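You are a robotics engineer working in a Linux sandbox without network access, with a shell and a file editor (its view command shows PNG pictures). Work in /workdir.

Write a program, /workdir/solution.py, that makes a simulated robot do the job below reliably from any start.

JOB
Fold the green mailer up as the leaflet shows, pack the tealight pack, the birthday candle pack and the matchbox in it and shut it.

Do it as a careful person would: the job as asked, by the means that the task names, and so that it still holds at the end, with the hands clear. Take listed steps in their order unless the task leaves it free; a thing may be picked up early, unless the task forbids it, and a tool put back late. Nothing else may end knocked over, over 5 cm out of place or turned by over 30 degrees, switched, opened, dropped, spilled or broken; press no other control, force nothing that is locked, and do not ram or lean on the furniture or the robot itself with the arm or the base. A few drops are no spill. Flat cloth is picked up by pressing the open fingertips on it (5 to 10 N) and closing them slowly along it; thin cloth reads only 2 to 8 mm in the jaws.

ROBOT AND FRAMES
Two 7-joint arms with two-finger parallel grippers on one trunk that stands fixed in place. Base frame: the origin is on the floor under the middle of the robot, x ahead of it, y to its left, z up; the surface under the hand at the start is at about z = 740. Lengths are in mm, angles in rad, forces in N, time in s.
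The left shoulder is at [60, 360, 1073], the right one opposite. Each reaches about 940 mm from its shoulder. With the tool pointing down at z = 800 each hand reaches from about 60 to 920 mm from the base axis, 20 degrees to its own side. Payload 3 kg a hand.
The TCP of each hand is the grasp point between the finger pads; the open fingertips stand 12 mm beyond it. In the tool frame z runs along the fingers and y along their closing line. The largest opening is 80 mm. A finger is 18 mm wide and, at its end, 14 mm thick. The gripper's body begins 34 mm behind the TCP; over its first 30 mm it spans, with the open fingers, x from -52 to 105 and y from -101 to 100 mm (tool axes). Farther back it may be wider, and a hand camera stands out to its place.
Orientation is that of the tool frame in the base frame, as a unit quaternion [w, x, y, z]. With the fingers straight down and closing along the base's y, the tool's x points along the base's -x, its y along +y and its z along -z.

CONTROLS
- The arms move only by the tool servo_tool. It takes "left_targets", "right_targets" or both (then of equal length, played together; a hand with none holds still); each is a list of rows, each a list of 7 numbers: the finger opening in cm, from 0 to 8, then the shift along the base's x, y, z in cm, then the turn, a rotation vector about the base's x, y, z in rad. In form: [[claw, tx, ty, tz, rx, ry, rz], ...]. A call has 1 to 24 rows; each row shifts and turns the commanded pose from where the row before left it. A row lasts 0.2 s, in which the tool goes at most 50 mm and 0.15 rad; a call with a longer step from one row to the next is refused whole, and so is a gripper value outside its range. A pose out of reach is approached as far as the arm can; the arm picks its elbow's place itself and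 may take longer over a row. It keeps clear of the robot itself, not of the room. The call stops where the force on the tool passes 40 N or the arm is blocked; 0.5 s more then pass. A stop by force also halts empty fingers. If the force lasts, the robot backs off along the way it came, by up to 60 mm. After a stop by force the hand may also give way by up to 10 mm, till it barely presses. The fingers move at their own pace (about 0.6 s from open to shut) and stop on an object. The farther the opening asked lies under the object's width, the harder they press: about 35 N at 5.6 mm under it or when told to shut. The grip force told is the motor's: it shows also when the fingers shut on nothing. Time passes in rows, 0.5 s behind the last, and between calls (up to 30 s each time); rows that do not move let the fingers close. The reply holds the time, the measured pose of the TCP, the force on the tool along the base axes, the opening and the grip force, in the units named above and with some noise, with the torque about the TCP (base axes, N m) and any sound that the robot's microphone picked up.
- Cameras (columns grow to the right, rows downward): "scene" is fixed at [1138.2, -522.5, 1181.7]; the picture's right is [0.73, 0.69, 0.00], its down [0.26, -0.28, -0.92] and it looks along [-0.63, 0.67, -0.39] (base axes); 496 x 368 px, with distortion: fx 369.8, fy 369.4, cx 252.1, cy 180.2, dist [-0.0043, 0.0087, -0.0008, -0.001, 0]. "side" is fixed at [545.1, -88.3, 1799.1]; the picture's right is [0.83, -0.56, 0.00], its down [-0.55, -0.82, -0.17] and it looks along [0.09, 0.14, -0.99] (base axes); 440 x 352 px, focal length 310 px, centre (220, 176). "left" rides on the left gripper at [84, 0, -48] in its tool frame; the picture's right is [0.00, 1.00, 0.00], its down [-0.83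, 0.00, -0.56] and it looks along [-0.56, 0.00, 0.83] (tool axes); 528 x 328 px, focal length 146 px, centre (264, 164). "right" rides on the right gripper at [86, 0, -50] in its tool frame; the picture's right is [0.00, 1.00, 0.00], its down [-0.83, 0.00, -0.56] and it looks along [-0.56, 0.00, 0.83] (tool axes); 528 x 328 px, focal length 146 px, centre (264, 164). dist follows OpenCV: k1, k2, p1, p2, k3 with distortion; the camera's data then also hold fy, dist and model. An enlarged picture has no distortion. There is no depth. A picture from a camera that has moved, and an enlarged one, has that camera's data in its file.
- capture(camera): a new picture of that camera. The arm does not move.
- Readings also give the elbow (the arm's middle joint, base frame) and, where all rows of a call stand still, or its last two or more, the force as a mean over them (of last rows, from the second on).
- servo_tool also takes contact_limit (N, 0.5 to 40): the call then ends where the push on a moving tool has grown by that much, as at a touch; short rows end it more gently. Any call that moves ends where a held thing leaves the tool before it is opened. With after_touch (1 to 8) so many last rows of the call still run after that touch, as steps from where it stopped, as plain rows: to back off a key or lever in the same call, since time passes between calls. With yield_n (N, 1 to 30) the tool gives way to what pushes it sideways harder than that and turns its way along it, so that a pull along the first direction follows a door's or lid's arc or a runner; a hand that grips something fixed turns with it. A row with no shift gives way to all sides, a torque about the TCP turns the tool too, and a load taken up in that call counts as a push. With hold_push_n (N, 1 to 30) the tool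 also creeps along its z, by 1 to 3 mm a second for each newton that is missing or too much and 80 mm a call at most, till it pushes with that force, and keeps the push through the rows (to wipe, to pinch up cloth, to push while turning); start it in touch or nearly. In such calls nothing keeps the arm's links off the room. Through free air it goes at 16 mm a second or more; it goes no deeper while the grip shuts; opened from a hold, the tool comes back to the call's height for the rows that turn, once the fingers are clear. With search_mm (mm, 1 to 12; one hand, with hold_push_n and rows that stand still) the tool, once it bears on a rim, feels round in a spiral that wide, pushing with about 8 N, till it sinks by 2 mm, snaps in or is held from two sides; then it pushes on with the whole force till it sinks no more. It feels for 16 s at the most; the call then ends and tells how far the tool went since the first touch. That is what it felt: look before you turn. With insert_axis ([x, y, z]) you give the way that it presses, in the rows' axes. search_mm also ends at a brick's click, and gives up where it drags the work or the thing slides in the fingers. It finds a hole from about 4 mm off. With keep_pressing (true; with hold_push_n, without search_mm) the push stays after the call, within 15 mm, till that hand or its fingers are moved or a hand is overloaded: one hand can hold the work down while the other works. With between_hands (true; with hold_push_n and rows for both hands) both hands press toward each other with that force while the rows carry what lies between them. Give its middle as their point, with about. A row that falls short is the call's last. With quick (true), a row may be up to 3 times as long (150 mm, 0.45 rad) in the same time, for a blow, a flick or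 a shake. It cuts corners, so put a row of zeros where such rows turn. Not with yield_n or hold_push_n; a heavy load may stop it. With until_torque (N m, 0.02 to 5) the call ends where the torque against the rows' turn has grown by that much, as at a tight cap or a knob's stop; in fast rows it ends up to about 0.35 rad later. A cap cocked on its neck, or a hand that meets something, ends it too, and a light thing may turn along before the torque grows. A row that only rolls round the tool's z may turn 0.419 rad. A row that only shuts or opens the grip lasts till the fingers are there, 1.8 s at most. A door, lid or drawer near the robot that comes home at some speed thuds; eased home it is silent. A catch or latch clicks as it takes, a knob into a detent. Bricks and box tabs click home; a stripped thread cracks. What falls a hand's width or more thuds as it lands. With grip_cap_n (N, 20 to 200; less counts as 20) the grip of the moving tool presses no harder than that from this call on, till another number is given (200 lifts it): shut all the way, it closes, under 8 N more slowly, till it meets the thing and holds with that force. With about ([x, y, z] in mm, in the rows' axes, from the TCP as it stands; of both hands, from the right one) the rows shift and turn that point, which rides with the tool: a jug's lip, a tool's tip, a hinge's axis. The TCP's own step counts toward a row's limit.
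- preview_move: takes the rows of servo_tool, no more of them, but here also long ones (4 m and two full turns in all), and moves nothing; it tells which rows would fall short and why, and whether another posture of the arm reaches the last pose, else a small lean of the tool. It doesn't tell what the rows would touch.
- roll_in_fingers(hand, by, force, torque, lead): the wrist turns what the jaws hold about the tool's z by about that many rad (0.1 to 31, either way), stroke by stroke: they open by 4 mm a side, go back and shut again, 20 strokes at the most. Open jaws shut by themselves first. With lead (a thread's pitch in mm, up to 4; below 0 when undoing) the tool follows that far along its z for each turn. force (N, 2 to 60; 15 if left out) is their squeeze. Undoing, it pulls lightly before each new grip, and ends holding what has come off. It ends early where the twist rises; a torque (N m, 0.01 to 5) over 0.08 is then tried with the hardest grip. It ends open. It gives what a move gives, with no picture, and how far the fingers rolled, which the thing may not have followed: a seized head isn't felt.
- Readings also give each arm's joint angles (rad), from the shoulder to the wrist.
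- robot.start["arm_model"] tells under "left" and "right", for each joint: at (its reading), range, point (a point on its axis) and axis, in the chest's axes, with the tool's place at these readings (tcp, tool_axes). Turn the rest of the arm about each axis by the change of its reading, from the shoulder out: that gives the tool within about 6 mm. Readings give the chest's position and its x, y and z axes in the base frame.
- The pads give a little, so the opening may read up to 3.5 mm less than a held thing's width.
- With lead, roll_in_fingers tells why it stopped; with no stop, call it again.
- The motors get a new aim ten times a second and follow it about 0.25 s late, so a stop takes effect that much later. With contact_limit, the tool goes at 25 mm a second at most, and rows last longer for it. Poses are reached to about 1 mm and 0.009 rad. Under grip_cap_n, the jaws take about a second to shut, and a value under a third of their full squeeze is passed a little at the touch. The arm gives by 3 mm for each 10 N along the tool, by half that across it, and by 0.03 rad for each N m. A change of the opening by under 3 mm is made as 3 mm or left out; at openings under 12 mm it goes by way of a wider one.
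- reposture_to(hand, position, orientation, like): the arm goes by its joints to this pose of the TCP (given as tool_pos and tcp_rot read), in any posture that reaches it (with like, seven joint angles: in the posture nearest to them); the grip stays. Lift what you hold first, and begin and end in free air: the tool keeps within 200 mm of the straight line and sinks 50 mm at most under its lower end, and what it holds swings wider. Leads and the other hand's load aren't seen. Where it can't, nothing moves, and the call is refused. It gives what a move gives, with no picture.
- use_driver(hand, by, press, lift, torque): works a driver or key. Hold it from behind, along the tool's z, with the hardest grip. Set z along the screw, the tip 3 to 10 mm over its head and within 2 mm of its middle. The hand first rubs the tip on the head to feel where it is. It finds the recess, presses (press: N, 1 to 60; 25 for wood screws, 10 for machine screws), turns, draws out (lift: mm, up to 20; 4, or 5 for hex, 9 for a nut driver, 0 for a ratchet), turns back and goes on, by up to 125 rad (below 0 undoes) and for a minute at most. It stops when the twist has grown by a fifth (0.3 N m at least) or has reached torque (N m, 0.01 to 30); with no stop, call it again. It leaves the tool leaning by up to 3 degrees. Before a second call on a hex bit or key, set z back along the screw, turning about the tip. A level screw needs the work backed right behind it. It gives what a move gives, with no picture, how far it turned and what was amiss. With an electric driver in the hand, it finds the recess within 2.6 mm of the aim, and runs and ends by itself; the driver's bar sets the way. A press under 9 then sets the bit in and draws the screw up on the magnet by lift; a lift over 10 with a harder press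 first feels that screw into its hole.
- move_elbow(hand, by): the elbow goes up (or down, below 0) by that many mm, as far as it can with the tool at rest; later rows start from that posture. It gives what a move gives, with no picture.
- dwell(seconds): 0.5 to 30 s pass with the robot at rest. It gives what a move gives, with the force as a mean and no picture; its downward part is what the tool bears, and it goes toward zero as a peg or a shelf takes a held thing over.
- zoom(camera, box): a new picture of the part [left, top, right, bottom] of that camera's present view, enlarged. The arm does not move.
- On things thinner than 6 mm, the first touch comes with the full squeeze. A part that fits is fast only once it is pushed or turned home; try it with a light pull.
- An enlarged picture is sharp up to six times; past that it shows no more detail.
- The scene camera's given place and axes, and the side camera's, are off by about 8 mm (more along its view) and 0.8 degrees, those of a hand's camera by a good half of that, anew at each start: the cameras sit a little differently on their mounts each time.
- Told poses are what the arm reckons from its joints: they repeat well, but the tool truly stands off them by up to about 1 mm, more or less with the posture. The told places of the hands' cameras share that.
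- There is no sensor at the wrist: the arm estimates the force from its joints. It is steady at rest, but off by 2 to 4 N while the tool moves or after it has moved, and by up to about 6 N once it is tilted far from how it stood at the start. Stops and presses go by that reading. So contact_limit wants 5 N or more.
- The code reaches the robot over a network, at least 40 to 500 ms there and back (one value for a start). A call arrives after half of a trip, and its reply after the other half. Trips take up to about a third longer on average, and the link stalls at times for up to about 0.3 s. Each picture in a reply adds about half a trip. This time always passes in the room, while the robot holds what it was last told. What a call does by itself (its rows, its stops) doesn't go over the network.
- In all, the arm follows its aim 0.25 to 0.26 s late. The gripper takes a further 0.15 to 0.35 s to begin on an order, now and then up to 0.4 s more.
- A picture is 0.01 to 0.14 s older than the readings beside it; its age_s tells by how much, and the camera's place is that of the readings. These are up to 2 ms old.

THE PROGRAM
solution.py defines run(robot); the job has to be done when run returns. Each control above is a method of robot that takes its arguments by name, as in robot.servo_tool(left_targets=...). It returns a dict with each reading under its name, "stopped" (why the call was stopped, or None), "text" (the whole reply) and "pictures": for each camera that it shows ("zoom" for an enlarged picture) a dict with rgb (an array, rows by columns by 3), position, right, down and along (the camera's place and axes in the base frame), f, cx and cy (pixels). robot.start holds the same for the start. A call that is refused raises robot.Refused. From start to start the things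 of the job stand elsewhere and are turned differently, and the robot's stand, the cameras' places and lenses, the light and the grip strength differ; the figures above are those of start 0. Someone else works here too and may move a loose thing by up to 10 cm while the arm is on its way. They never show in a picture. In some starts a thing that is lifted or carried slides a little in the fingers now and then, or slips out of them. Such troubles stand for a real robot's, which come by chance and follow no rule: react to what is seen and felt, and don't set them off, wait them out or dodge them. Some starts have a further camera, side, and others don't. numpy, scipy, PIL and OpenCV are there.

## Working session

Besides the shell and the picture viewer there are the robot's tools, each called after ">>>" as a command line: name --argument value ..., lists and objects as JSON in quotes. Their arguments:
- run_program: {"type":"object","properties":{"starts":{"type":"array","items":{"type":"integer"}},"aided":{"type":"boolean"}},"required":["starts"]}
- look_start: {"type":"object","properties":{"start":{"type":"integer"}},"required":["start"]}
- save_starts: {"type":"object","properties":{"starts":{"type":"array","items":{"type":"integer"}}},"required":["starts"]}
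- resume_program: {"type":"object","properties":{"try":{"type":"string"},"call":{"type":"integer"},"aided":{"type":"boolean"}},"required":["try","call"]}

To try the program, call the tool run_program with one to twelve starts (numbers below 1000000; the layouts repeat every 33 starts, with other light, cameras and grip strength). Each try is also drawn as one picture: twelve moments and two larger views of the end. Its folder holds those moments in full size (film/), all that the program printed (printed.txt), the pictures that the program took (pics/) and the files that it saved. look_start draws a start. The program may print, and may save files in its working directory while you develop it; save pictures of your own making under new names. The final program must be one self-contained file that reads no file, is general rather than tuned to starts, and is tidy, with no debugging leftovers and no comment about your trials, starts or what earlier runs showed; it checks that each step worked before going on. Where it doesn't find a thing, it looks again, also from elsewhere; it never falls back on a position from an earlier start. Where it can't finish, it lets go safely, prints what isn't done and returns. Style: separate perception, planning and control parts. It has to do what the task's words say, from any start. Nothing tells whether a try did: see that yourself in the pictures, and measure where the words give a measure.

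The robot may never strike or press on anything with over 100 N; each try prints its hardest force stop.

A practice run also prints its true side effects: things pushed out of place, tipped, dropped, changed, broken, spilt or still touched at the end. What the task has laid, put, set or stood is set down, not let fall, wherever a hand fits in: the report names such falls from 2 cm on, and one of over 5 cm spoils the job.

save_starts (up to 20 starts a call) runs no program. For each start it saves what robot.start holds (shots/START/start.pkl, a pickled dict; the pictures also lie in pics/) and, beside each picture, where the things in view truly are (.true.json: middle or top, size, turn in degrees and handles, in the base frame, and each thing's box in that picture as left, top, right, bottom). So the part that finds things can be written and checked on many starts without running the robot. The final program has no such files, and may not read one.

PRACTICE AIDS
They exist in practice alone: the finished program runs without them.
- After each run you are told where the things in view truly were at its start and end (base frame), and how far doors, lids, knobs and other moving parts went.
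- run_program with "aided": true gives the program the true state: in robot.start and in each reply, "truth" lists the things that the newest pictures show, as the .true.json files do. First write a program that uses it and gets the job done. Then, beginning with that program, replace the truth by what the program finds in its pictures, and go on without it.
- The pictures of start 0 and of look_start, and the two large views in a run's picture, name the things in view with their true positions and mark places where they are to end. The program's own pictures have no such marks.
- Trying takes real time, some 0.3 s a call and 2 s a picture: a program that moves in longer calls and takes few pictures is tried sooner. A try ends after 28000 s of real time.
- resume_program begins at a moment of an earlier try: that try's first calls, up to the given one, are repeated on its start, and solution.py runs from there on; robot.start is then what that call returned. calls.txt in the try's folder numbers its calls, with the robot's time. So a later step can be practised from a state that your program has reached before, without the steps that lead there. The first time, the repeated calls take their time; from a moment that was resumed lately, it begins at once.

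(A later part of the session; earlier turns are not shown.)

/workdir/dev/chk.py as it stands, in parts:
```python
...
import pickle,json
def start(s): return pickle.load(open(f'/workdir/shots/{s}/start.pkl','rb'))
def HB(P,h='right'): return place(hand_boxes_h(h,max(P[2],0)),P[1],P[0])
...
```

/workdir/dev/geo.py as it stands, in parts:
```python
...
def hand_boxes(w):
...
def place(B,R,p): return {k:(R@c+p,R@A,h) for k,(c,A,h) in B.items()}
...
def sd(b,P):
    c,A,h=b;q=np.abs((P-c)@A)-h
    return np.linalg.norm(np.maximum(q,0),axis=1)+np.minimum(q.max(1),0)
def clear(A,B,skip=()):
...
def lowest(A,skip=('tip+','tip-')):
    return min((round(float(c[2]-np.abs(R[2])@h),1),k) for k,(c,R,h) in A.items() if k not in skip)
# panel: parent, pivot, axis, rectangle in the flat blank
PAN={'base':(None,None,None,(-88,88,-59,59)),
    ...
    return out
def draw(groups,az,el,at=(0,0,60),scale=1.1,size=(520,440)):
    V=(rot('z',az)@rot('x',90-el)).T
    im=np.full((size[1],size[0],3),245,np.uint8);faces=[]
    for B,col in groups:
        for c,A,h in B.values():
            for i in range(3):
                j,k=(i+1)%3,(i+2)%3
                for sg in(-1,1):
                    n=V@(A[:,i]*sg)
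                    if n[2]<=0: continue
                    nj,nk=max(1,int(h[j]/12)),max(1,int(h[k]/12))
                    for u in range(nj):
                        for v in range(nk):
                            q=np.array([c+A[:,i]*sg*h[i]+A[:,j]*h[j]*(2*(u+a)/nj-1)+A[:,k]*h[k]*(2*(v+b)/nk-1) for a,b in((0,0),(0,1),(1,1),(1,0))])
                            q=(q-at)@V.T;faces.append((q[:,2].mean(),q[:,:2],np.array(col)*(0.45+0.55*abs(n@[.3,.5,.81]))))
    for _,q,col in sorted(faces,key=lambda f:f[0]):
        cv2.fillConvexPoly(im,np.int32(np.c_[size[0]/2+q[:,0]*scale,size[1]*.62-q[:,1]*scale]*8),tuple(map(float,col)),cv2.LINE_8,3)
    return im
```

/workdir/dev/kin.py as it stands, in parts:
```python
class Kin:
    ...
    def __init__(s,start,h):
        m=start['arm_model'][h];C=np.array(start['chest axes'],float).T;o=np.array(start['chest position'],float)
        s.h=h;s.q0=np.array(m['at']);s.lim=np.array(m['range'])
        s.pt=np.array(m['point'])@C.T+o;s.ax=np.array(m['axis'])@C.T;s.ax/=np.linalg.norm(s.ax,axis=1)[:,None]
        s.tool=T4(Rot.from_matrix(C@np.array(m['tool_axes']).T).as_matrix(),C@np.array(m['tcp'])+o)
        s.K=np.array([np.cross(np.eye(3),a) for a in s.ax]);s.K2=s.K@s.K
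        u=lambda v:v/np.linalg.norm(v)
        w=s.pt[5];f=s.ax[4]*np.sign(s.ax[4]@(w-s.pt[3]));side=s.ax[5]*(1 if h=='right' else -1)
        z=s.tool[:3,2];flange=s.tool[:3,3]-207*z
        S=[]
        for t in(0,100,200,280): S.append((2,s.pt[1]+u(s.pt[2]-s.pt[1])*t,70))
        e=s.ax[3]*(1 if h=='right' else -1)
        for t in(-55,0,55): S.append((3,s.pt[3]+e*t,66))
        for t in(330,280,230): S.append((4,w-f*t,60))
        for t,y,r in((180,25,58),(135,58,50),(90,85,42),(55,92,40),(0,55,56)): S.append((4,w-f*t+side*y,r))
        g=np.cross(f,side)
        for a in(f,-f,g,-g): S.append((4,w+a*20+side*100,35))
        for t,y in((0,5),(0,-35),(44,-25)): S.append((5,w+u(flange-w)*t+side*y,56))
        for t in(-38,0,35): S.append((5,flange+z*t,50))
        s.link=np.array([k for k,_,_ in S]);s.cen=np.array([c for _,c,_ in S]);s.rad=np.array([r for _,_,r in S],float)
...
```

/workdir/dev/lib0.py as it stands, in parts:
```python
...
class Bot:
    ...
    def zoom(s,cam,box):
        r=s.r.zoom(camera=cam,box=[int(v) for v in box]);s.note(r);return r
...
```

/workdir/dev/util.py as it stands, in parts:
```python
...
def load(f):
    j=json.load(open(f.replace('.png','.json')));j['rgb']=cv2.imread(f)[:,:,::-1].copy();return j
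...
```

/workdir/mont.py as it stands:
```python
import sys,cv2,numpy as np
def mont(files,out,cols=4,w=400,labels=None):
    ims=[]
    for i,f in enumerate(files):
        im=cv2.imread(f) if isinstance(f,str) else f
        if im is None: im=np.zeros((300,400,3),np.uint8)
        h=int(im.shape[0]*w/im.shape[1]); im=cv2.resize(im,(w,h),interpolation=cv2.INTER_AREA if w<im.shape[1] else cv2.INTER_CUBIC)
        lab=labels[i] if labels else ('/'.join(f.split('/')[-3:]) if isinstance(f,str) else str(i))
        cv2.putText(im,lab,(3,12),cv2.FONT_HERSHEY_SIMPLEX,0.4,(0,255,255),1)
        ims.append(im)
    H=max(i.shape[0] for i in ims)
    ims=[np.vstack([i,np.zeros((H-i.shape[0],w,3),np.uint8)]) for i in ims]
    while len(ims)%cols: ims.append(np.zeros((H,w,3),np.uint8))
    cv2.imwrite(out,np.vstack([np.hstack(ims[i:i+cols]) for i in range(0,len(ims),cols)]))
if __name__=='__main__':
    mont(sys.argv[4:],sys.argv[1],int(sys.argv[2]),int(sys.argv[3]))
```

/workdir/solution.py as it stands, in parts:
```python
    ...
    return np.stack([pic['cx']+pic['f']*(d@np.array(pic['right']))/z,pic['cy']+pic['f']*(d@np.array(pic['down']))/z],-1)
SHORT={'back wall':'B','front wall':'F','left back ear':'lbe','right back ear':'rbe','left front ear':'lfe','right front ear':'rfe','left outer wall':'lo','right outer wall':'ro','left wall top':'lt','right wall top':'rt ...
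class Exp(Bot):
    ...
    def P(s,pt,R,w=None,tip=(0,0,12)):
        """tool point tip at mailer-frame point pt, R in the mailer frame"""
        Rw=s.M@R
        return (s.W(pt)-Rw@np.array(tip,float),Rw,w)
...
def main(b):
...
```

```bash
cd /workdir; tail -12 runs/023_start0/calls.txt | cut -c1-150; tail -8 runs/023_start0/printed.txt | cut -c1-250; cat dev/e10.py; python3 - <<'E'
import json
for s in range(20):
    T=json.load(open(f'/workdir/shots/{s}/pics/000_scene.true.json'))['things']
    print(s,[t['foot_top_z'][0] for t in T if 'foot_top_z' in t][:1],[t['size'] for t in T if t['name']=='green mailer'],end='; ')
E
```

```text
38 55.0 s servo_tool
39 58.8 s servo_tool
40 58.9 s zoom
41 62.0 s servo_tool
42 62.1 s zoom
43 66.4 s servo_tool
44 66.5 s zoom
45 69.8 s servo_tool
46 69.9 s zoom
47 74.4 s servo_tool
48 74.6 s zoom
49 74.7 s capture
 t=58.8 l p[539.6 297.4 758.1] err[1.2 1.9 4.3] F[-0.2  4.4  7.6] w80.0 r p[523.8 128.2 782.1] err[2.8 0.7 8.7] F[-2.7 -7.4 15.4] w79.0
rel cl(168, 129, (87.7, 'cam', 'palm2')) | F=82 lfe=-6 rfe=-6 | box (array([2.2, 8.3, 2. ]), -20.0, 0) | FL [-2.2  3.5  8.6] FR [ 1.1  1.1 -0.1]
at170 cl(87, 72, (2.3, 'cam', 'palm3')) | F=150 lfe=-28 rfe=-28 | box (array([1.7, 7. , 1. ]), -19.0, 0) | FL [-1.1  5.6  7.2] FR [ -0.6 -13.6  27. ]
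 t=66.4 l p[539.7 297.7 758.1] err[1.3 2.2 4.3] F[0.9 5.6 7.2] w80.0 r p[531.1 137.3 777.2] err[ 3.   0.3 12.8] F[ -5.2 -12.6  27. ] w78.1
rel cl(158, 120, (78.6, 'cam', 'palm2')) | F=86 lfe=-12 rfe=-12 | box (array([2. , 6.1, 2. ]), -19.0, 0) | FL [-1.5  3.9  8.6] FR [ 1.6  0.9 -1.6]
STOP stopped in row 18 (right hand): the force on the tool passed its limit at 40 N (the readin
(82, 62, (2.6, 'cam', 'palm3')) [-0.05, 0.58, 0.02, 2.17, 0.82, 0.87, 0.49] [0.74, 0.83, 0.08, 1.63, -0.06, 0.62, 1.16]
stopped cl(82, 62, (2.6, 'cam', 'palm3')) | F=144 lfe=-22 rfe=-22 | box (array([ 3.3, 14.9,  1. ]), -16.0, 0) | FL [0.4 0.3 0.8] FR [-0.2  0.8  5.9]
def main(b):
    RH=hand(270,-38);th=(-9,0,12)
    RP=lambda f:hand(180,0,-f)
    tip=(0,54,12);x=22
    pk=lambda t:b.peek(t,at=(0,-50,30),half=130)
    def hold(y,n):
        b.go(left=b.P((-22,y,12),RH,80,th));b.go(left=b.P((-22,y,4),RH,80,th),step=4)
        b.go(left=b.P((-22,y,2.2-n*.34),RH,80,th),step=1.5);print(b.force('left'))
    b.go(left=b.P((-22,50,20),RH,80,th));b.sync("left");hold(70,11);pk('rel');b.setframe()
    def at2(a):
        c,s=cs(a)
        return b.P((x,-59-54*c-1.5*s,1.5+54*s-1.5*c),RP(0),80,tip)
    b.go(right=at2(40))
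    for top,t in ((110,0),(110,0),(110,0),(110,5),(110,28),(130,0),(130,10)):
        b.go(right=[at2(a) for a in range(50,top+1,15)]+[at2(top)]);pk('at%d'%top)
        if t: b.note(b.r.dwell(seconds=t));pk('dwelt %d'%t)
        b.go(right=[at2(a) for a in range(top,35,-15)],hold=1);pk('rel')
    # bend back with the other finger from inside
    def at3(a):
        c,s=cs(a)
        return b.P((x,-59-56*c+1.5*s,1.5+56*s+1.5*c),RP(0),80,(0,-54,12))
    b.go(right=b.P((x,-100,85),RP(0),80,tip));b.go(left=b.P((-22,70,20),RH,80,th));hold(110,11)
    b.go(right=b.P((x,-59,85),RP(0),80,(0,-54,12)));b.go(right=at3(90))
    for low in (50,35,20,8):
        b.go(right=[at3(a) for a in range(80,low,-15)]+[at3(low)]);pk('back%d'%low)
        b.go(right=[at3(a) for a in range(low,91,15)]+[at3(90)],hold=1);pk('rel')
0 [740.0] [[176.0, 118.0, 3.0]]; 1 [740.0] [[176.0, 118.0, 3.0]]; 2 [740.0] [[176.0, 118.0, 3.0]]; 3 [740.0] [[176.0, 118.0, 3.0]]; 4 [740.0] [[176.0, 118.0, 3.0]]; 5 [740.0] [[176.0, 118.0, 3.0]]; 6 [740.0] [[176.0, 118.0, 3.0]]; 7 [740.0] [[176.0, 118.0, 3.0]]; 8 [740.0] [[176.0, 118.0, 3.0]]; 9 [740.0] [[176.0, 118.0, 3.0]]; 10 [740.0] [[176.0, 118.0, 3.0]]; 11 [740.0] [[176.0, 118.0, 3.0]]; 12 [740.0] [[176.0, 118.0, 3.0]]; 13 [740.0] [[176.0, 118.0, 3.0]]; 14 [740.0] [[176.0, 118.0, 3.0]]; 15 [740.0] [[176.0, 118.0, 3.0]]; 16 [740.0] [[176.0, 118.0, 3.0]]; 17 [740.0] [[176.0, 118.0, 3.0]]; 18 [740.0] [[176.0, 118.0, 3.0]]; 19 [740.0] [[176.0, 118.0, 3.0]]; 
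```

```bash
mkdir -p /workdir/src; cd /workdir/src; cat > a_geometry.py <<'E'
"""Folds the green mailer, packs the three small packs into it and shuts it.

Parts: geometry and models, perception, planning, control, and the job itself.
Lengths are in mm and angles in degrees, except for joint angles (rad).
The mailer frame has its origin on the table under the middle of the box's
base, x along its long side, y towards the lid and z up.
"""
import itertools
import math
from collections import namedtuple

import cv2
import numpy as np
from scipy import ndimage, optimize
from scipy.spatial.transform import Rotation

HANDS = ("left", "right")
TABLE_Z = 740.0
UP = np.array([0.0, 0.0, 1.0])


class Failure(Exception):
    """A step that cannot be done or did not work."""


# ----------------------------------------------------------------- geometry

def turn(axis, degrees):
    axis = np.eye(3)["xyz".index(axis)] if isinstance(axis, str) else unit(axis)
    return Rotation.from_rotvec(axis * math.radians(degrees)).as_matrix()


def unit(v):
    return np.asarray(v, float) / np.linalg.norm(v)


def heading(degrees):
    return np.array([math.cos(math.radians(degrees)), math.sin(math.radians(degrees)), 0.0])


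def cos_sin(degrees):
    return math.cos(math.radians(degrees)), math.sin(math.radians(degrees))


def rigid(R=np.eye(3), p=(0, 0, 0)):
    T = np.eye(4)
    T[:3, :3], T[:3, 3] = R, p
    return T


def apply(T, points):
    return np.asarray(points, float) @ T[:3, :3].T + T[:3, 3]


def on_table(x, y, yaw):
    return rigid(turn("z", yaw), (x, y, TABLE_Z))


def yaw_of(T):
    return math.degrees(math.atan2(T[1, 0], T[0, 0]))


def wrap(degrees):
    return (degrees + 180.0) % 360.0 - 180.0


def ramp(x, *knots):
    """Piecewise linear function through the knots (x, value)."""
    return float(np.interp(x, *zip(*knots)))


def inside(polygon, points):
    """Signed distance of points to a polygon in the plane, positive within."""
    outline = np.asarray(polygon, np.float32)
    return np.array([cv2.pointPolygonTest(outline, (float(x), float(y)), True)
                     for x, y in np.asarray(points)[:, :2]])


def along_outline(polygon, spacing):
    corners = np.asarray(polygon, float)
    parts = []
    for a, b in zip(corners, np.roll(corners, -1, 0)):
        n = max(1, round(np.linalg.norm(b - a) / spacing))
        parts.append(a + (b - a) * np.arange(n)[:, None] / n)
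    return np.vstack(parts)


def within_outline(polygon, spacing, margin=0.0):
    low, high = np.min(polygon, 0), np.max(polygon, 0)
    axes = [np.linspace(a, b, 2 * max(1, round((b - a) / spacing)) + 1)[1::2] for a, b in zip(low, high)]
    grid = np.stack(np.meshgrid(*axes), -1).reshape(-1, 2)
    return grid[inside(polygon, grid) > margin]


def at_height(points, z):
    return np.c_[points, np.full(len(points), float(z))]


class Pose(namedtuple("Pose", "p R w")):
    """Place and axes of a tool, and the opening of its jaws."""

    def moved(self, shift):
        return Pose(self.p + np.asarray(shift, float), self.R, self.w)

    def backed(self, distance):
        return self.moved(-distance * self.R[:, 2])

    def opened(self, w):
        return Pose(self.p, self.R, w)

    def under(self, T):
        return Pose(apply(T, self.p), T[:3, :3] @ self.R, self.w)

    def mirrored(self):
        flip = np.diag([-1.0, 1.0, 1.0])
        return Pose(flip @ self.p, flip @ self.R @ np.diag([1.0, -1.0, 1.0]), self.w)

    def steps_to(self, other, shift, angle):
        """How many equal steps of at most that shift and angle (rad) lead to the other pose."""
        turned = Rotation.from_matrix(other.R @ self.R.T).magnitude()
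        return max(1, math.ceil(max(np.linalg.norm(other.p - self.p) / shift, turned / angle) - 1e-6))

    def towards(self, other, part):
        vector = Rotation.from_matrix(other.R @ self.R.T).as_rotvec()
        R = Rotation.from_rotvec(vector * part).as_matrix() @ self.R
        return Pose(self.p + (other.p - self.p) * part, R, other.w)


def subdivide(paths, shift, angle):
    """Cuts paths of poses that are played together into short steps; the first poses are left out."""
    length = max(len(path) for path in paths.values())
    padded = {key: list(path) + [path[-1]] * (length - len(path)) for key, path in paths.items()}
    steps = {key: [] for key in paths}
    for i in range(1, length):
        n = max(path[i - 1].steps_to(path[i], shift, angle) for path in padded.values())
        for key, path in padded.items():
            steps[key] += [path[i - 1].towards(path[i], (k + 1) / n) for k in range(n)]
    return steps


# ------------------------------------------------------- model of the mailer

CARD = 3.0
Panel = namedtuple("Panel", "parent hinge axis outline")


def rectangle(x0, x1, y0, y1):
    return [(x0, y0), (x1, y0), (x1, y1), (x0, y1)]


def mailer_panels():
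    """The panels of the flat blank; the names of the side panels end in the sign of their x."""
    ear = [(85, 61.5), (137, 61.5), (139, 64), (139, 106), (115, 119.5), (85, 121)]
    wing = [(77, 126), (87, 128.5), (98, 134), (109, 143), (116, 153), (122, 167), (128, 189),
            (131, 211), (77, 231)]
    tuck = [(72, 238.6), (72, 277), (69, 287), (62, 294), (52, 297)]
    notch = [(-11, -123.4), (-8, -116), (0, -112.4), (8, -116), (11, -123.4)]
    panels = {
        "base": Panel(None, None, None, rectangle(-88.3, 88.3, -59, 59)),
        "front": Panel("base", (0, -59), (-1, 0), [(-85, -123.4)] + notch + [(85, -123.4), (85, -59), (-85, -59)]),
        "back": Panel("base", (0, 59), (1, 0), rectangle(-85, 85, 59, 124)),
        "lid": Panel("back", (0, 124), (1, 0), rectangle(-77, 77, 124, 238.6)),
        "tuck": Panel("lid", (0, 238.6), (1, 0), tuck + [(-x, y) for x, y in tuck[::-1]]),
    }
    for side, g in (("+", 1), ("-", -1)):
        for name, parent, x, outline in (
                ("front_ear", "front", 85, [(x, -y) for x, y in ear]),
                ("back_ear", "back", 85, ear),
                ("outer", "base", 88.3, rectangle(88.3, 153.2, -60.5, 60.5)),
                ("top", "outer" + side, 153.2, rectangle(153.2, 160, -56, 56)),
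                ("inner", "top" + side, 160, [(160, -56), (222, -53), (222, 53), (160, 56)]),
                ("wing", "lid", 77, wing)):
            panels[name + side] = Panel(parent, (g * x, 0), (0, -g), [(g * x, y) for x, y in outline])
    return panels


PANELS = mailer_panels()
PANEL_POINTS = {name: at_height(np.vstack([along_outline(p.outline, 12), within_outline(p.outline, 20)]), CARD / 2)
                for name, p in PANELS.items()}


def panel_frames(folds):
    """For each panel, the motion from the flat blank to its place with these fold angles."""
    frames = {"base": np.eye(4)}
    for name, panel in PANELS.items():
        if panel.parent:
            c, s = cos_sin(folds.get(name, 0.0))
            ax, ay = panel.axis
            K = np.array([[0, 0, ay], [0, 0, -ax], [-ay, ax, 0]], float)
            R = np.eye(3) + s * K + (1 - c) * K @ K
            hinge = np.array([*panel.hinge, CARD / 2])
            frames[name] = frames[panel.parent] @ rigid(R, hinge - R @ hinge)
    return frames


def mailer_points(folds):
    return np.vstack([apply(T, PANEL_POINTS[name]) for name, T in panel_frames(folds).items()])


def other_side(name):
    return name.translate(str.maketrans("+-", "-+"))


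E
cat > b_arm.py <<'E'
# ---------------------------------------------------------- model of an arm

TIP = 12.0
FINGER = 14.0
HAND_BALLS = np.array(
    [(0, y, z, r) for y in (-76, -38, 0, 38, 76) for z, r in ((-56, 27), (-80, 31))]
    + [(-34, 0, -52, 22), (-34, 0, -70, 22), (94, 0, -62, 22), (58, 0, -80, 22), (0, 0, -125, 48), (0, 0, -165, 48)]
    + [(0, y, -16, 20) for y in (-45, 0, 45)], float)


class Arm:
    """Kinematics of one arm, for many postures at once, and balls that cover it."""

    def __init__(self, start, hand):
        model = start["arm_model"][hand]
        chest = rigid(np.array(start["chest axes"], float).T, start["chest position"])
        self.rest = np.array(model["at"], float)
        self.low, self.high = np.array(model["range"], float).T
        self.point = apply(chest, model["point"])
        self.axis = np.array([unit(chest[:3, :3] @ a) for a in model["axis"]])
        axes = Rotation.from_matrix(np.array(model["tool_axes"], float).T).as_matrix()
        self.tool = chest @ rigid(axes, model["tcp"])
        self.cross = np.array([np.cross(np.eye(3), a) for a in self.axis])
        self.sign = 1 if hand == "right" else -1
        balls = self.cover()
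        self.link = np.array([b[0] for b in balls])
        self.centre = np.array([b[1] for b in balls])
        self.radius = np.array([b[2] for b in balls], float)

    def cover(self):
        shoulder, elbow, wrist = self.point[1], self.point[3], self.point[5]
        fore = self.axis[4] * np.sign(self.axis[4] @ (wrist - elbow))
        side, across = self.axis[5] * self.sign, np.cross(fore, self.axis[5])
        z = self.tool[:3, 2]
        flange = self.tool[:3, 3] - 207 * z
        balls = [(0, shoulder - UP * t, 85) for t in (0, 120, 240)]
        balls += [(2, shoulder + unit(self.point[2] - shoulder) * t, 70) for t in (100, 200, 280)]
        balls += [(3, elbow + self.axis[3] * t, 66) for t in (-55, 0, 55)]
        balls += [(4, wrist - fore * t + side * y, r) for t, y, r in (
            (330, 0, 60), (280, 0, 60), (230, 0, 60), (180, 25, 58), (135, 58, 50), (90, 85, 42), (55, 92, 40), (0, 55, 56))]
        balls += [(4, wrist + 20 * d + 100 * side, 35) for d in (fore, -fore, across, -across)]
        balls += [(5, wrist + unit(flange - wrist) * t + side * y, 56) for t, y in ((0, 5), (0, -35), (44, -25))]
        balls += [(5, flange + z * t, 50) for t in (-38, 0)]
        fittings = [(-46, -46 * self.sign, -122, 32), (0, 60 * self.sign, -112, 18), (0, 90 * self.sign, -112, 18)]
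        return balls + [(6, apply(self.tool, b[:3]), b[3]) for b in list(HAND_BALLS) + fittings]

    def links(self, q):
        d = (np.atleast_2d(q) - self.rest)[:, :, None, None]
        steps = np.zeros(d.shape[:2] + (4, 4))
        steps[..., :3, :3] = np.eye(3) + np.sin(d) * self.cross + (1 - np.cos(d)) * (self.cross @ self.cross)
        steps[..., :3, 3] = self.point - np.einsum("njab,jb->nja", steps[..., :3, :3], self.point)
        steps[..., 3, 3] = 1
        for j in range(1, 7):
            steps[:, j] = steps[:, j - 1] @ steps[:, j]
        return steps

    def pose(self, q, w=0.0):
        T = self.links(q)[0, 6] @ self.tool
        return Pose(T[:3, 3], T[:3, :3], w)

    def balls(self, q):
        T = self.links(q)[:, self.link]
        return np.einsum("nkab,kb->nka", T[..., :3, :3], self.centre) + T[..., :3, 3]

    def solve(self, q, pose, rounds):
        """Moves the postures q to a pose by least joint motion, as the robot's controller does."""
        for i in range(rounds + 1):
            T = self.links(q)
            tool = T[:, 6] @ self.tool
            error = np.c_[(pose.p - tool[:, :3, 3]) / 300,
                          Rotation.from_matrix(pose.R @ tool[:, :3, :3].transpose(0, 2, 1)).as_rotvec()]
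            size = np.linalg.norm(error, axis=1)
            if i == rounds or size.max() < 1e-3:
                return q, size < 0.01
            axis = np.einsum("njab,jb->nja", T[..., :3, :3], self.axis)
            point = np.einsum("njab,jb->nja", T[..., :3, :3], self.point) + T[..., :3, 3]
            J = np.concatenate([np.cross(axis, tool[:, None, :3, 3] - point) / 300, axis], 2)
            error *= np.minimum(1, 0.4 / np.maximum(size, 1e-9))[:, None]
            weights = np.linalg.solve(J.transpose(0, 2, 1) @ J + 1e-3 * np.eye(6), error[..., None])
            q = np.clip(q + (J @ weights)[..., 0], self.low, self.high)

    def postures(self, pose):
        """Distinct postures with the elbow up that reach a pose."""
        offset = pose.p - self.point[0]
        bearing = math.atan2(offset[1], offset[0]) * self.axis[0][2]
        seeds = np.array([(bearing + swing, 0.3, -swing, 1.9, twist, 1.1, spin)
                          for swing in np.linspace(-1.5, 1.5, 7) for twist in (-1.4, 0, 1.4)
                          for spin in (-2.8, -0.8, 1.2)])
        q, reached = self.solve(seeds, pose, 30)
        found = []
        for posture in q[reached]:
            if all(np.abs(posture - other).max() > 0.2 for other in found):
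                found.append(posture)
        return np.array(found).reshape(-1, 7)

    def freedom(self, q):
        """Distance of each posture from the joints' limits and from the stretched elbow."""
        return np.minimum(np.minimum(q - self.low, self.high - q).min(-1), q[..., 3] - 0.65)

    def own_gap(self, balls):
        near, far = self.link == 6, (self.link <= 3) | ((self.link == 4) & (self.radius >= 58))
        return gap(balls[..., near, :], self.radius[near], balls[..., far, :], self.radius[far])


def gap(centres_a, radii_a, centres_b, radii_b):
    """Least distance between two sets of balls; leading axes are kept."""
    squares = ((centres_a ** 2).sum(-1)[..., :, None] + (centres_b ** 2).sum(-1)[..., None, :]
               - 2 * centres_a @ np.swapaxes(centres_b, -1, -2))
    return (np.sqrt(np.maximum(squares, 0)) - radii_a[:, None] - radii_b).min((-1, -2))


E
cat > e_planner.py <<'E'
# --------------------------------------------------------- planning: the arms

CRUISE = 300.0
Plan = namedtuple("Plan", "script hands postures score")


def lowest_point(pose):
    return (apply(rigid(pose.R, pose.p), HAND_BALLS[:, :3])[:, 2] - HAND_BALLS[:, 3]).min()


def cruising(pose):
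    """The pose lifted, in the mailer frame, over all that stands on the table."""
    return pose.moved(UP * max(0.0, CRUISE - lowest_point(pose)))


class Planner:
    """Chooses among the variants of a step, and finds the hands, postures and routes for it."""

    def __init__(self, start):
        self.arms = {hand: Arm(start, hand) for hand in HANDS}
        self.obstacles = np.zeros((0, 3))
        self.parks = {hand: self.park_postures(hand) for hand in HANDS}

    def park_postures(self, hand):
        arm = self.arms[hand]
        outward = -arm.sign * arm.axis[0][2]
        return [np.array([outward * swing, lean, 0, elbow, 0, math.pi - elbow - lean, -0.8])
                for swing, lean, elbow in ((0.35, -0.6, 2.2), (0.0, -0.9, 2.2), (0.9, -0.4, 2.0))]

    def tracks(self, hand, path, card):
        """The joint paths on which this arm can follow the poses, best first, with their scores."""
        arm = self.arms[hand]
        q = arm.postures(path[len(path) // 2])
        for pose in path[len(path) // 2::-1]:
            if len(q):
                q, reached = arm.solve(q, pose, 4)
                q = q[reached]
        history = np.zeros((len(q), 0, 7))
        for pose in path:
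            if len(q):
                q, reached = arm.solve(q, pose, 4)
                keep = reached & (arm.freedom(q) > 0.06)
                q, history = q[keep], np.concatenate([history, q[:, None]], 1)[keep]
        if not len(q):
            return None
        balls = arm.balls(history[:, ::2].reshape(-1, 7)).reshape(len(q), -1, len(arm.link), 3)
        links = (arm.link >= 2) & (arm.link < 6)
        room = np.minimum((balls[:, :, links, 2] - arm.radius[links]).min((1, 2)) - TABLE_Z - 20,
                          arm.own_gap(balls).min(1) + 15)
        room = np.minimum(room, gap(balls[:, :, links], arm.radius[links], card, np.zeros(len(card))).min(1))
        if len(self.obstacles):
            moving = arm.link >= 2
            room = np.minimum(room, gap(balls[:, :, moving], arm.radius[moving], self.obstacles,
                                        np.zeros(len(self.obstacles))).min(1))
        speed = np.abs(np.diff(history, axis=1)).max((1, 2))
        score = np.minimum.reduce([arm.freedom(history).min(1) / 0.3, room / 30, (0.9 - speed) / 0.5])
        order = np.argsort(-score)[:12]
        return history[order], balls[order], score[order]

    def assess(self, script, frame, hands, now):
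        """The best plan for a script with this hand for each role, or None."""
        paths = subdivide({role: [pose.under(frame) for pose in path] for role, path in script.sketch().items()}, 60, 0.25)
        card = apply(frame, script.card_points())
        found = {}
        for role, path in paths.items():
            found[role] = self.tracks(hands[role], [script.sketch()[role][0].under(frame)] + path, card)
            if found[role] is None:
                return None
        roles = list(found)
        score = found[roles[0]][2]
        effort = [np.abs(found[role][0][:, 0] - now[hands[role]]).max(1) for role in roles]
        if len(roles) == 2:
            a, b = (found[role] for role in roles)
            arm_a, arm_b = (self.arms[hands[role]] for role in roles)
            apart = np.array([self.arms_gap(arm_a, one, arm_b, b[1]).min(1) for one in a[1]])
            score = np.minimum(np.minimum(score[:, None], b[2]), apart / 30)
            effort = [effort[0][:, None] + effort[1]]
        merit = np.minimum(score, 1.0) + 0.05 * np.minimum(score, 2.0) - 0.015 * effort[0]
        best = np.unravel_index(np.argmax(merit), merit.shape)
        postures = {hands[role]: found[role][0][i] for role, i in zip(roles, best)}
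        return Plan(script, hands, postures, float(merit[best]) - script.penalty)

    @staticmethod
    def arms_gap(arm_a, balls_a, arm_b, balls_b):
        """Least distance of the arms; the scripts themselves keep the two grippers apart."""
        links_a, links_b = arm_a.link < 6, arm_b.link < 6
        return np.minimum(gap(balls_a[..., links_a, :], arm_a.radius[links_a], balls_b, arm_b.radius),
                          gap(balls_a, arm_a.radius, balls_b[..., links_b, :], arm_b.radius[links_b]))

    def choose(self, scripts, frame, now, enough=0.9):
        """The best plan among the scripts and both ways of sharing the roles."""
        best = None
        for script in scripts:
            for order in (HANDS, HANDS[::-1]):
                plan = self.assess(script, frame, dict(zip(("work", "hold"), order)), now)
                if plan and (best is None or plan.score > best.score):
                    best = plan
            if best and best.score > enough:
                break
        return best if best and best.score + best.script.penalty > 0.0 else None

    def hop_is_free(self, hand, origin, target, other_q):
        arm, other = self.arms[hand], self.arms[HANDS[hand == "left"]]
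        n = max(3, int(np.abs(target - origin).max() / 0.08))
        balls = arm.balls(np.linspace(origin, target, n))
        moving = arm.link >= 3
        height = (balls[:, moving, 2] - arm.radius[moving]).min(1)
        apart = gap(balls, arm.radius, other.balls(other_q), other.radius)
        own = arm.own_gap(balls)
        return all(values.min() > min(wanted, values[0] - 3, values[-1] - 3)
                   for values, wanted in ((height, TABLE_Z + CRUISE - 20), (apart, 30), (own, 0)))

    def route(self, now, goal):
        """Joint moves, one arm at a time, from the postures now to the goal's."""
        stops = {hand: [now[hand], goal[hand]] + self.parks[hand]
                 + [self.raised(hand, q) for q in (now[hand], goal[hand])] for hand in HANDS}
        ways = {(0, 0): []}
        queue = [(0, 0)]
        for state in queue:
            if state == (1, 1):
                return [(hand, q) for hand, q in ways[state]]
            for k, hand in enumerate(HANDS):
                for i, q in enumerate(stops[hand]):
                    after = (i, state[1]) if k == 0 else (state[0], i)
                    other_q = stops[HANDS[1 - k]][state[1 - k]]
                    if after not in ways and self.apart(hand, q, other_q, i == 1 and state[1 - k] == 1) \
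                            and self.hop_is_free(hand, stops[hand][state[k]], q, other_q):
                        ways[after] = ways[state] + [(hand, q)]
                        queue.append(after)
        raise Failure("no free way for the arms")

    def apart(self, hand, q, other_q, planned):
        arm, other = self.arms[hand], self.arms[HANDS[hand == "left"]]
        return planned or gap(arm.balls(q), arm.radius, other.balls(other_q), other.radius)[0] > 30

    def raised(self, hand, q):
        """The posture with the shoulder leant back, which lifts the hand and draws it in."""
        return np.maximum(q - [0, 0.45, 0, 0, 0, 0, 0], self.arms[hand].low + 0.1)

    def clear_of(self, hand, plan, now):
        """A resting posture for the arm that has no part in a plan."""
        arm, busy = self.arms[hand], HANDS[hand == "left"]
        balls = self.arms[busy].balls(plan.postures[busy])
        choices = [now[hand]] + self.parks[hand]
        gaps = [gap(balls, self.arms[busy].radius, arm.balls(q), arm.radius).min() for q in choices]
        return choices[int(np.argmax(np.minimum(gaps, 80)))]


E
cat > f_control.py <<'E'
# ------------------------------------------------------------------ control

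ROWS_PER_CALL = 24
ROW_TURN = 0.14


class Control:
    """Turns paths of poses into the robot's calls and keeps track of the hands' aims."""

    def __init__(self, robot):
        self.robot = robot
        self.readings = robot.start
        self.aim = {hand: self.measured(hand) for hand in HANDS}

    def measured(self, hand):
        w, x, y, z = self.readings[hand + "_tcp_rot"]
        return Pose(np.array(self.readings[hand + "_tool_pos"], float),
                    Rotation.from_quat([x, y, z, w]).as_matrix(), float(self.readings[hand + "_width"]))

    def joints(self):
        return {hand: np.array(self.readings[hand + "_joint angles"], float) for hand in HANDS}

    def force(self, hand):
        return np.array(self.readings[hand + "_ft_force"], float)

    def call(self, name, **arguments):
        try:
            reply = getattr(self.robot, name)(**arguments)
        except self.robot.Refused as refusal:
            raise Failure(f"{name} was refused: {refusal}") from refusal
        if "left_tool_pos" in reply:
            self.readings = reply
        return reply

    def resync(self, hands):
        for hand in hands:
            self.aim[hand] = self.measured(hand).opened(self.aim[hand].w)

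    def follow(self, paths, step=45.0, rest=0, **options):
        """Plays paths of poses. Returns True where it ended early, at a touch that was asked for."""
        steps = subdivide({hand: [self.aim[hand]] + list(path) for hand, path in paths.items()}, step, ROW_TURN)
        steps = {hand: path + path[-1:] * rest for hand, path in steps.items()}
        for first in range(0, len(next(iter(steps.values()))), ROWS_PER_CALL):
            rows = {}
            for hand, path in steps.items():
                rows[hand + "_targets"] = []
                for pose in path[first:first + ROWS_PER_CALL]:
                    vector = Rotation.from_matrix(pose.R @ self.aim[hand].R.T).as_rotvec()
                    row = [pose.w / 10, *(pose.p - self.aim[hand].p) / 10, *vector]
                    rows[hand + "_targets"].append([float(v) for v in row])
                    self.aim[hand] = pose
            stopped = self.call("servo_tool", **rows, **options)["stopped"]
            if stopped and "as much as was asked" in stopped:
                self.resync(paths)
                return True
            if stopped:
                self.resync(HANDS)
                raise Failure("a move was stopped: " + stopped)
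        for hand in paths:
            if self.measured(hand).steps_to(self.aim[hand], 16, 0.1) > 1:
                self.resync([hand])
                raise Failure(f"the {hand} hand fell short of its aim")
        return False

    def dwell(self, seconds):
        self.call("dwell", seconds=seconds)

    def go_by_joints(self, hand, arm, target):
        origin = self.joints()[hand]
        span = np.abs(target - origin) / [0.9, 0.9, 1.2, 0.9, 1.6, 1.4, 2.8]
        if np.abs(target - origin).max() < 0.02:
            return
        for q in np.linspace(origin, target, math.ceil(span.max()) + 1)[1:]:
            pose = arm.pose(q)
            x, y, z, w = Rotation.from_matrix(pose.R).as_quat()
            reply = self.call("reposture_to", hand=hand, position=pose.p.tolist(),
                              orientation=[float(v) for v in (w, x, y, z)], like=q.tolist())
            self.resync([hand])
            if reply["stopped"]:
                raise Failure("a change of posture was stopped: " + reply["stopped"])

    def picture(self, camera, box=None):
        if box is None:
            return self.call("capture", camera=camera)["pictures"][camera]
        return self.call("zoom", camera=camera, box=[int(v) for v in box])["pictures"]["zoom"]


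E
```

```text
(no output)
```

```bash
cd /workdir; wc -l src/*; tail -5 src/f_control.py; cat src/a_geometry.py src/b_arm.py src/e_planner.py src/f_control.py > /tmp/t.py && python3 -c "exec(open('/tmp/t.py').read());print('ok')"
```

```text
  203 src/a_geometry.py
  111 src/b_arm.py
  148 src/e_planner.py
   87 src/f_control.py
  549 total
        if box is None:
            return self.call("capture", camera=camera)["pictures"][camera]
        return self.call("zoom", camera=camera, box=[int(v) for v in box])["pictures"]["zoom"]


ok
```

```bash
cd /workdir/src; cat > d_moves.py <<'E'
# ------------------------------------------ planning: the moves of each step
# A step is a script for a working hand and a holding hand, written in the
# mailer frame for the side of positive x and mirrored for the other.

Move = namedtuple("Move", "work hold step rest touch dwell note", defaults=((), (), 45.0, 0, None, 0.0, None))
ARM_STIFFNESS = 3.0


class Script:
    def __init__(self, moves, states, penalty=0.0):
        self.moves, self.states, self.penalty = moves, states, penalty

    def mirrored(self):
        moves = [m._replace(work=[p.mirrored() for p in m.work], hold=[p.mirrored() for p in m.hold]) for m in self.moves]
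        return Script(moves, [{other_side(k): v for k, v in folds.items()} for folds in self.states], self.penalty)

    def on(self, side):
        return self if side == "+" else self.mirrored()

    def card_points(self):
        return np.vstack([mailer_points(folds)[::3] for folds in self.states])

    def sketch(self):
        """Both hands' poses in step with each other, from cruising height down and up again."""
        paths = {role: [getattr(self.moves[0], role)[0]] for role in ("work", "hold") if getattr(self.moves[0], role)}
        for move in self.moves:
            for i in range(max(len(move.work), len(move.hold))):
                for role, path in paths.items():
                    poses = getattr(move, role)
                    path.append(poses[min(i, len(poses) - 1)] if poses else path[-1])
        first, last = (max(0.0, CRUISE - min(lowest_point(path[i]) for path in paths.values())) for i in (0, -1))
        return {role: [path[0].moved(UP * first)] + path[1:] + [path[-1].moved(UP * last)] for role, path in paths.items()}


def downward(camera):
    """Fingers down, with the camera's side of the hand at this heading."""
    return turn("z", camera) @ np.diag([1.0, -1.0, -1.0])


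def leaning(R, towards, degrees):
    return turn(heading(towards + 90), degrees) @ R


def placed(point, R, w, local=(0, 0, TIP)):
    """The pose that puts a point of the tool at a place."""
    return Pose(np.asarray(point, float) - R @ np.asarray(local, float), R, w)


def on_panel(folds, name, x, y, z=CARD / 2):
    return apply(panel_frames(folds)[name], (x, y, z))


def outer_face(point, push, camera, slope, w=0.0, overlap=0.0):
    """A finger's outer face at a point, facing the heading push and leaning back by slope."""
    R = leaning(downward(push + 90 * camera), push + 180, slope)
    return placed(point, R, w, (0, camera * (w / 2 + FINGER), TIP - overlap))


class Press:
    """Both open fingertips pressing card on the table; the wrist leans to the heading towards."""

    def __init__(self, x, y, towards, lean=38.0, newtons=14.0, w=80.0):
        R = leaning(downward(towards + 180), towards, lean)
        self.touching = placed((x, y, CARD - 0.8), R, w, (-9 if lean > 0 else 9, 0, TIP))
        self.over = self.touching.moved(UP * 25)
        self.newtons = newtons

    def down(self):
        return [Move(hold=[self.touching.moved(UP * 5)], step=12),
                Move(hold=[self.touching.moved(-UP * self.newtons / ARM_STIFFNESS)], step=1.5)]


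def lift_lid(side, top=55, camera=1):
    hold = Press(0, 20, 270, 30)

    def folds(load):
        return {"back": load, "lid": 0.78 * load, "tuck": 0.19 * load}

    def finger(load, gap=None):
        edge = on_panel(folds(load), "tuck", 72, 264, 0)
        gap = -ramp(load, (0, 4), (10, 7), (top, 14)) if gap is None else gap
        return outer_face(edge + (gap, 0, 0), 180, camera, ramp(load, (1, -1), (2, 0), (9, 6), (25, 25)))

    arc = [finger(load) for load in [0, 0.5, 1, 1.5, 2, 3, 4, 5, 6, 8, 10] + list(range(13, top + 1, 3))]
    moves = [Move(work=[finger(0, 7).moved(UP * 25)], hold=[hold.over]), *hold.down(),
             Move(work=[finger(0, 7).moved(UP * 6)], step=12),
             Move(work=[finger(0, 7), finger(0, 1), finger(0, -2)], step=3, note="edge"),
             Move(work=arc[:11], step=5, note="lifted"), Move(work=arc[11:], step=12, dwell=5, note="top"),
             Move(work=[arc[-1].moved((45, 0, 0))], step=8, note="let go"), Move(hold=[hold.over])]
    return Script(moves, [folds(0), folds(top / 2), folds(top)]).on(side)


E
cat > g_job.py <<'E'
# ------------------------------------------------------------------ the job

class Job:
    def __init__(self, robot):
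        self.control = Control(robot)
        self.planner = Planner(robot.start)
        self.frame = np.eye(4)

    def travel(self, goal):
        for hand, q in self.planner.route(self.control.joints(), goal):
            self.control.go_by_joints(hand, self.planner.arms[hand], q)

    def perform(self, scripts):
        now = self.control.joints()
        plan = self.planner.choose(scripts, self.frame, now)
        if plan is None:
            raise Failure("the arms cannot reach")
        goal = {hand: plan.postures[hand][0] if hand in plan.postures else self.planner.clear_of(hand, plan, now)
                for hand in HANDS}
        self.travel(goal)
        self.play(plan)

    def play(self, plan):
        sketch = plan.script.sketch()

        def follow(paths, **options):
            paths = {plan.hands[role]: [pose.under(self.frame) for pose in path] for role, path in paths.items() if path}
            return self.control.follow(paths, **options)

        follow({role: path[:1] for role, path in sketch.items()}, rest=2)
        for move in plan.script.moves:
            options = {"contact_limit": move.touch} if move.touch else {}
            follow({"work": move.work, "hold": move.hold}, step=move.step, rest=move.rest, **options)
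            if move.dwell:
                self.control.dwell(move.dwell)
            self.after(plan, move)
        follow({role: path[-1:] for role, path in sketch.items()})

    def after(self, plan, move):
        pass


E
cd /workdir; cat > dev/aid.py <<'E'
# ---- dev only
np.set_printoptions(precision=1,suppress=True,linewidth=200)
TN={'back wall':'back','front wall':'front','left back ear':'back_ear-','right back ear':'back_ear+','left front ear':'front_ear-','right front ear':'front_ear+','left outer wall':'outer-','right outer wall':'outer+','left wall top':'top-','right wall top':'top+','left inner wall':'inner-','right inner wall':'inner+','lid':'lid','left lid wing':'wing-','right lid wing':'wing+','tuck flap':'tuck'}
PIV={'back':(0,59),'front':(0,-59),'outer+':(88.3,0),'outer-':(-88.3,0)}
def proj0(pic,P):
    d=np.array(P,float)-np.array(pic['position']);z=d@np.array(pic['along'])
    return np.array([pic['cx']+pic['f']*(d@np.array(pic['right']))/z,pic['cy']+pic['f']*(d@np.array(pic['down']))/z])
class Aid(Job):
    def __init__(s,robot):
        super().__init__(robot);s.T={};s.cams={};s.tfolds={};s.take(robot.start);s.calls=0
        c=s.control.call
        def call(name,**a):
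            r=c(name,**a);s.calls+=1;s.take(r)
            if r.get('stopped') and 'as much as' not in r['stopped']: print('STOP',r['stopped'][:100])
            for line in r['text'].split('\n'):
                if 'sound' in line.lower() or 'click' in line or 'thud' in line: print('   ',line[:150])
            return r
        s.control.call=call
        ch=s.planner.choose
        def choose(scripts,frame,now,**k):
            import time;t=time.time();p=ch(scripts,frame,now,**k)
            print('plan',None if p is None else (scripts.index(p.script),p.hands,round(p.score,2)),'%.1fs'%(time.time()-t));return p
        s.planner.choose=choose
    def take(s,r):
        s.now={t['name'].replace('green mailer ',''):t for t in r.get('truth',[]) or []};s.T.update(s.now)
        for k,t in s.now.items():
            if k in TN: s.tfolds[TN[k]]=t['now']
    def true_frame(s):
        T={}
        for cam in('scene','side'):
            try: s.control.picture(cam);T.update(s.now)
            except Failure: pass
        m=T['green mailer'];A=[(0,0)];B=[m['centre'][:2]];w=[1]
        for k,t in T.items():
            if TN.get(k) in PIV: A.append(PIV[TN[k]]);B.append(t['pivot'][:2])
        A,B=np.array(A,float),np.array(B,float)
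        f=lambda v:np.r_[(apply(on_table(*v),at_height(A,0))[:,:2]-B).ravel(),v[2]-m['yaw']]
        v=optimize.least_squares(f,[*m['centre'][:2],m['yaw']]).x
        return on_table(*v)
    def locate(s):
        s.frame=s.true_frame()
    def peek(s,tag='',at=(0,30,60),half=230,cam='scene'):
        if cam not in s.cams: s.cams[cam]=s.control.picture(cam)
        pic=s.cams[cam];P=apply(s.frame,at);u=proj0(pic,P);k=half*pic['f']/((P-pic['position'])@pic['along']);H,W=pic['rgb'].shape[:2]
        s.control.picture(cam,[max(0,u[0]-k),max(0,u[1]-k*.74),min(W,u[0]+k),min(H,u[1]+k*.74)])
        m=s.T['green mailer'];inv=np.linalg.inv(s.frame)
        ab=lambda n:n.replace('front_ear','fe').replace('back_ear','be')
        print('#%d'%s.calls,tag,'|',' '.join('%s=%.0f%s'%(ab(TN[k]),t['now'],'' if k in s.now else '?') for k,t in s.T.items() if k in TN and abs(t['now'])>.5),'| box',apply(inv,m['centre']),'%.0f'%wrap(m['yaw']-yaw_of(s.frame)),m['tilt'],'|',*['%s%s'%(h[0],inv[:3,:3]@s.control.force(h)) for h in HANDS],'w',*[s.control.readings[h+'_width'] for h in HANDS])
    def after(s,plan,move):
        if move.note: s.peek(move.note)
def run(robot):
    j=Aid(robot)
    try: main(j)
    except Failure as e: print('FAILURE',e);j.peek('failed')
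E
cat > mk.sh <<'E'
#!/bin/bash
cd /workdir; cat src/[a-g]_*.py dev/aid.py "$@" > solution.py
E
cat > dev/off.py <<'E'
# offline tools
import glob,pickle,json,time
for _f in sorted(glob.glob('/workdir/src/[a-g]_*.py')): exec(compile(open(_f).read(),_f,'exec'))
np.set_printoptions(precision=1,suppress=True,linewidth=200)
rot=turn
_g=open('/workdir/dev/geo.py').read();exec(_g[:_g.index('# panel:')]);exec(_g[_g.index('def draw'):])
def start(s): return pickle.load(open(f'/workdir/shots/{s}/start.pkl','rb'))
def things(s):
    T={}
    for c in('scene','side'): T.update({t['name']:t for t in json.load(open(f'/workdir/shots/{s}/pics/000_{c}.true.json'))['things']})
    return T
def tframe(s):
    m=things(s)['green mailer'];return on_table(*m['centre'][:2],m['yaw'])
def HB(P):
    B=hand_boxes(max(P.w,0));S=np.diag([1.,-1,1])
    for k in('nose','plug'): c,A,h=B[k];B[k+'2']=(S@c,S@A@S,h)
    return place(B,P.R,P.p)
FINE={n:at_height(np.vstack([along_outline(p.outline,3),within_outline(p.outline,5)]),1.5) for n,p in PANELS.items()}
def cardgap(P,folds,skip=()):
    A=HB(P);best={}
    for n,T in panel_frames(folds).items():
        pts=apply(T,FINE[n])
        for k,b in A.items():
            if k in skip: continue
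            d=sd(b,pts).min()-1.5
            if d<best.get(n,(1e9,))[0]: best[n]=(round(float(d),1),k)
    return sorted([(v[0],n,v[1]) for n,v in best.items()])[:3]
def check(script):
    S=script.sketch();low=min(lowest(HB(P)) for path in S.values() for P in path)
    hh=min(clear(HB(a),HB(b)) for a,b in list(zip(S['work'],S['hold']))[::2]) if 'hold' in S else None
    print('lowest',low,'hands',hh)
def survey(make,starts=range(20)):
    out=[];t=time.time()
    for s in starts:
        st=start(s);pl=Planner(st);now={h:np.array(st[h+'_joint angles']) for h in HANDS};sc=make()
        p=pl.choose(sc,tframe(s),now)
        out.append('%d:%s'%(s,'-' if p is None else '%d%s%.1f'%(sc.index(p.script),p.hands['work'][0],p.score)))
    print(' '.join(out),'%.1fs each'%((time.time()-t)/len(out)))
E
cat > /tmp/a.py <<'E'
exec(open('/workdir/dev/off.py').read())
check(lift_lid('+'))
survey(lambda:[lift_lid(s) for s in '-+'])
st=start(0);pl=Planner(st);now={h:np.array(st[h+'_joint angles']) for h in HANDS}
p=pl.choose([lift_lid('-')],tframe(0),now);t=time.time()
print([(h,q.round(1).tolist()) for h,q in pl.route(now,{h:p.postures[h][0] for h in HANDS})],time.time()-t)
for h in HANDS: print([(pl.arms[h].pose(q).p,pl.arms[h].pose(q).R[:,2]) for q in pl.parks[h]])
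E
python3 /tmp/a.py
```

```text
lowest (12.6, 'fin+') hands (60.0, 'cam', 'wrist')
0:0l0.4 1:0l0.6 2:0r0.1 3:0l0.7 4:0l0.7 5:0l0.3 6:1r0.7 7:0l0.5 8:0l0.7 9:0l0.6 10:- 11:- 12:0l0.7 13:0l0.7 14:0l0.7 15:0l0.7 16:0l0.7 17:0l0.7 18:0l0.5 19:0l0.7 0.5s each
[('left', [-0.1, -0.1, -0.2, 2.3, -0.0, 1.0, 1.0]), ('right', [-0.2, 0.6, 1.4, 1.7, -1.2, 0.9, -2.8]), ('right', [-0.2, 1.0, 1.4, 1.7, -1.2, 0.9, -2.8])] 0.05833625793457031
[(array([ 401.7,  484.8, 1244.6]), array([-0.,  0., -1.])), (array([ 299.5,  360.1, 1309.3]), array([-0.,  0., -1.])), (array([ 325.5,  694.7, 1260.4]), array([-0., -0., -1.]))]
[(array([ 401.8, -484.7, 1244.6]), array([ 0., -0., -1.])), (array([ 299.6, -359.9, 1309.3]), array([ 0., -0., -1.])), (array([ 325.5, -694.5, 1260.4]), array([ 0., -0., -1.]))]
```

```bash
cd /workdir; cat >> dev/off.py <<'E'
def explain(pl,p,frame):
    card=apply(frame,p.script.card_points());B={}
    for h,H in p.postures.items():
        a=pl.arms[h];b=a.balls(H);B[h]=b;L=(a.link>=2)&(a.link<6)
        print(h,'q0',H[0].round(1).tolist(),'free %.2f'%a.freedom(H).min(),'table %.0f'%((b[:,L,2]-a.radius[L]).min()-740),'own %.0f'%a.own_gap(b).min(),'card %.0f'%gap(b[:,L],a.radius[L],card,np.zeros(len(card))).min(),'speed %.2f'%np.abs(np.diff(H,axis=0)).max())
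    if len(B)==2: print('apart %.0f'%pl.arms_gap(pl.arms['left'],B['left'],pl.arms['right'],B['right']).min(),'score %.2f'%p.score)
def show(make,s,frame=None):
    st=start(s);pl=Planner(st);now={h:np.array(st[h+'_joint angles']) for h in HANDS};frame=tframe(s) if frame is None else frame
    p=pl.choose(make,frame,now)
    if p: explain(pl,p,frame)
    else: print('none')
E
cat > /tmp/a.py <<'E'
exec(open('/workdir/dev/off.py').read())
for s in (0,3,16): show([lift_lid('-')],s)
E
python3 /tmp/a.py
```

```text
left q0 [-0.1, -0.1, -0.2, 2.3, -0.0, 1.0, 1.0] free 0.14 table 164 own 139 card 21 speed 0.27
right q0 [-0.2, 1.0, 1.4, 1.7, -1.2, 0.9, -2.8] free 0.35 table 78 own 160 card 92 speed 0.09
apart 61 score 0.43
left q0 [0.6, 0.2, -0.7, 2.0, 0.1, 1.1, 0.7] free 0.29 table 163 own 149 card 21 speed 0.28
right q0 [-0.3, 0.9, 1.4, 1.8, -1.3, 0.8, -2.5] free 0.47 table 77 own 161 card 91 speed 0.11
apart 57 score 0.68
left q0 [0.3, 0.4, -0.2, 1.6, 0.1, 1.2, 0.3] free 0.52 table 163 own 163 card 21 speed 0.13
right q0 [-0.4, 0.6, 1.4, 2.0, -1.3, 1.0, -1.7] free 0.70 table 108 own 170 card 39 speed 0.13
apart 53 score 0.69
```

```bash
cd /workdir; python3 - <<'E'
import re
s=open('src/e_planner.py').read()
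s=s.replace("card, np.zeros(len(card))).min(1))","card, np.zeros(len(card))).min(1) + 10)")
open('src/e_planner.py','w').write(s)
E
cat > dev/x1.py <<'E'
def main(j):
    j.locate();j.perform([lift_lid('-')]);j.peek('end')
E
./mk.sh dev/x1.py; cat > last.sh <<'E'
#!/bin/bash
# usage: last.sh cols width [n pics] [run dir]
cd /workdir; d=${4:-$(ls -d runs/* | tail -1)}; echo $d
python3 mont.py /tmp/m.png ${1:-3} ${2:-450} $(ls $d/pics/*zoom.png | tail -${3:-12})
E
```

```text
(no output)
```

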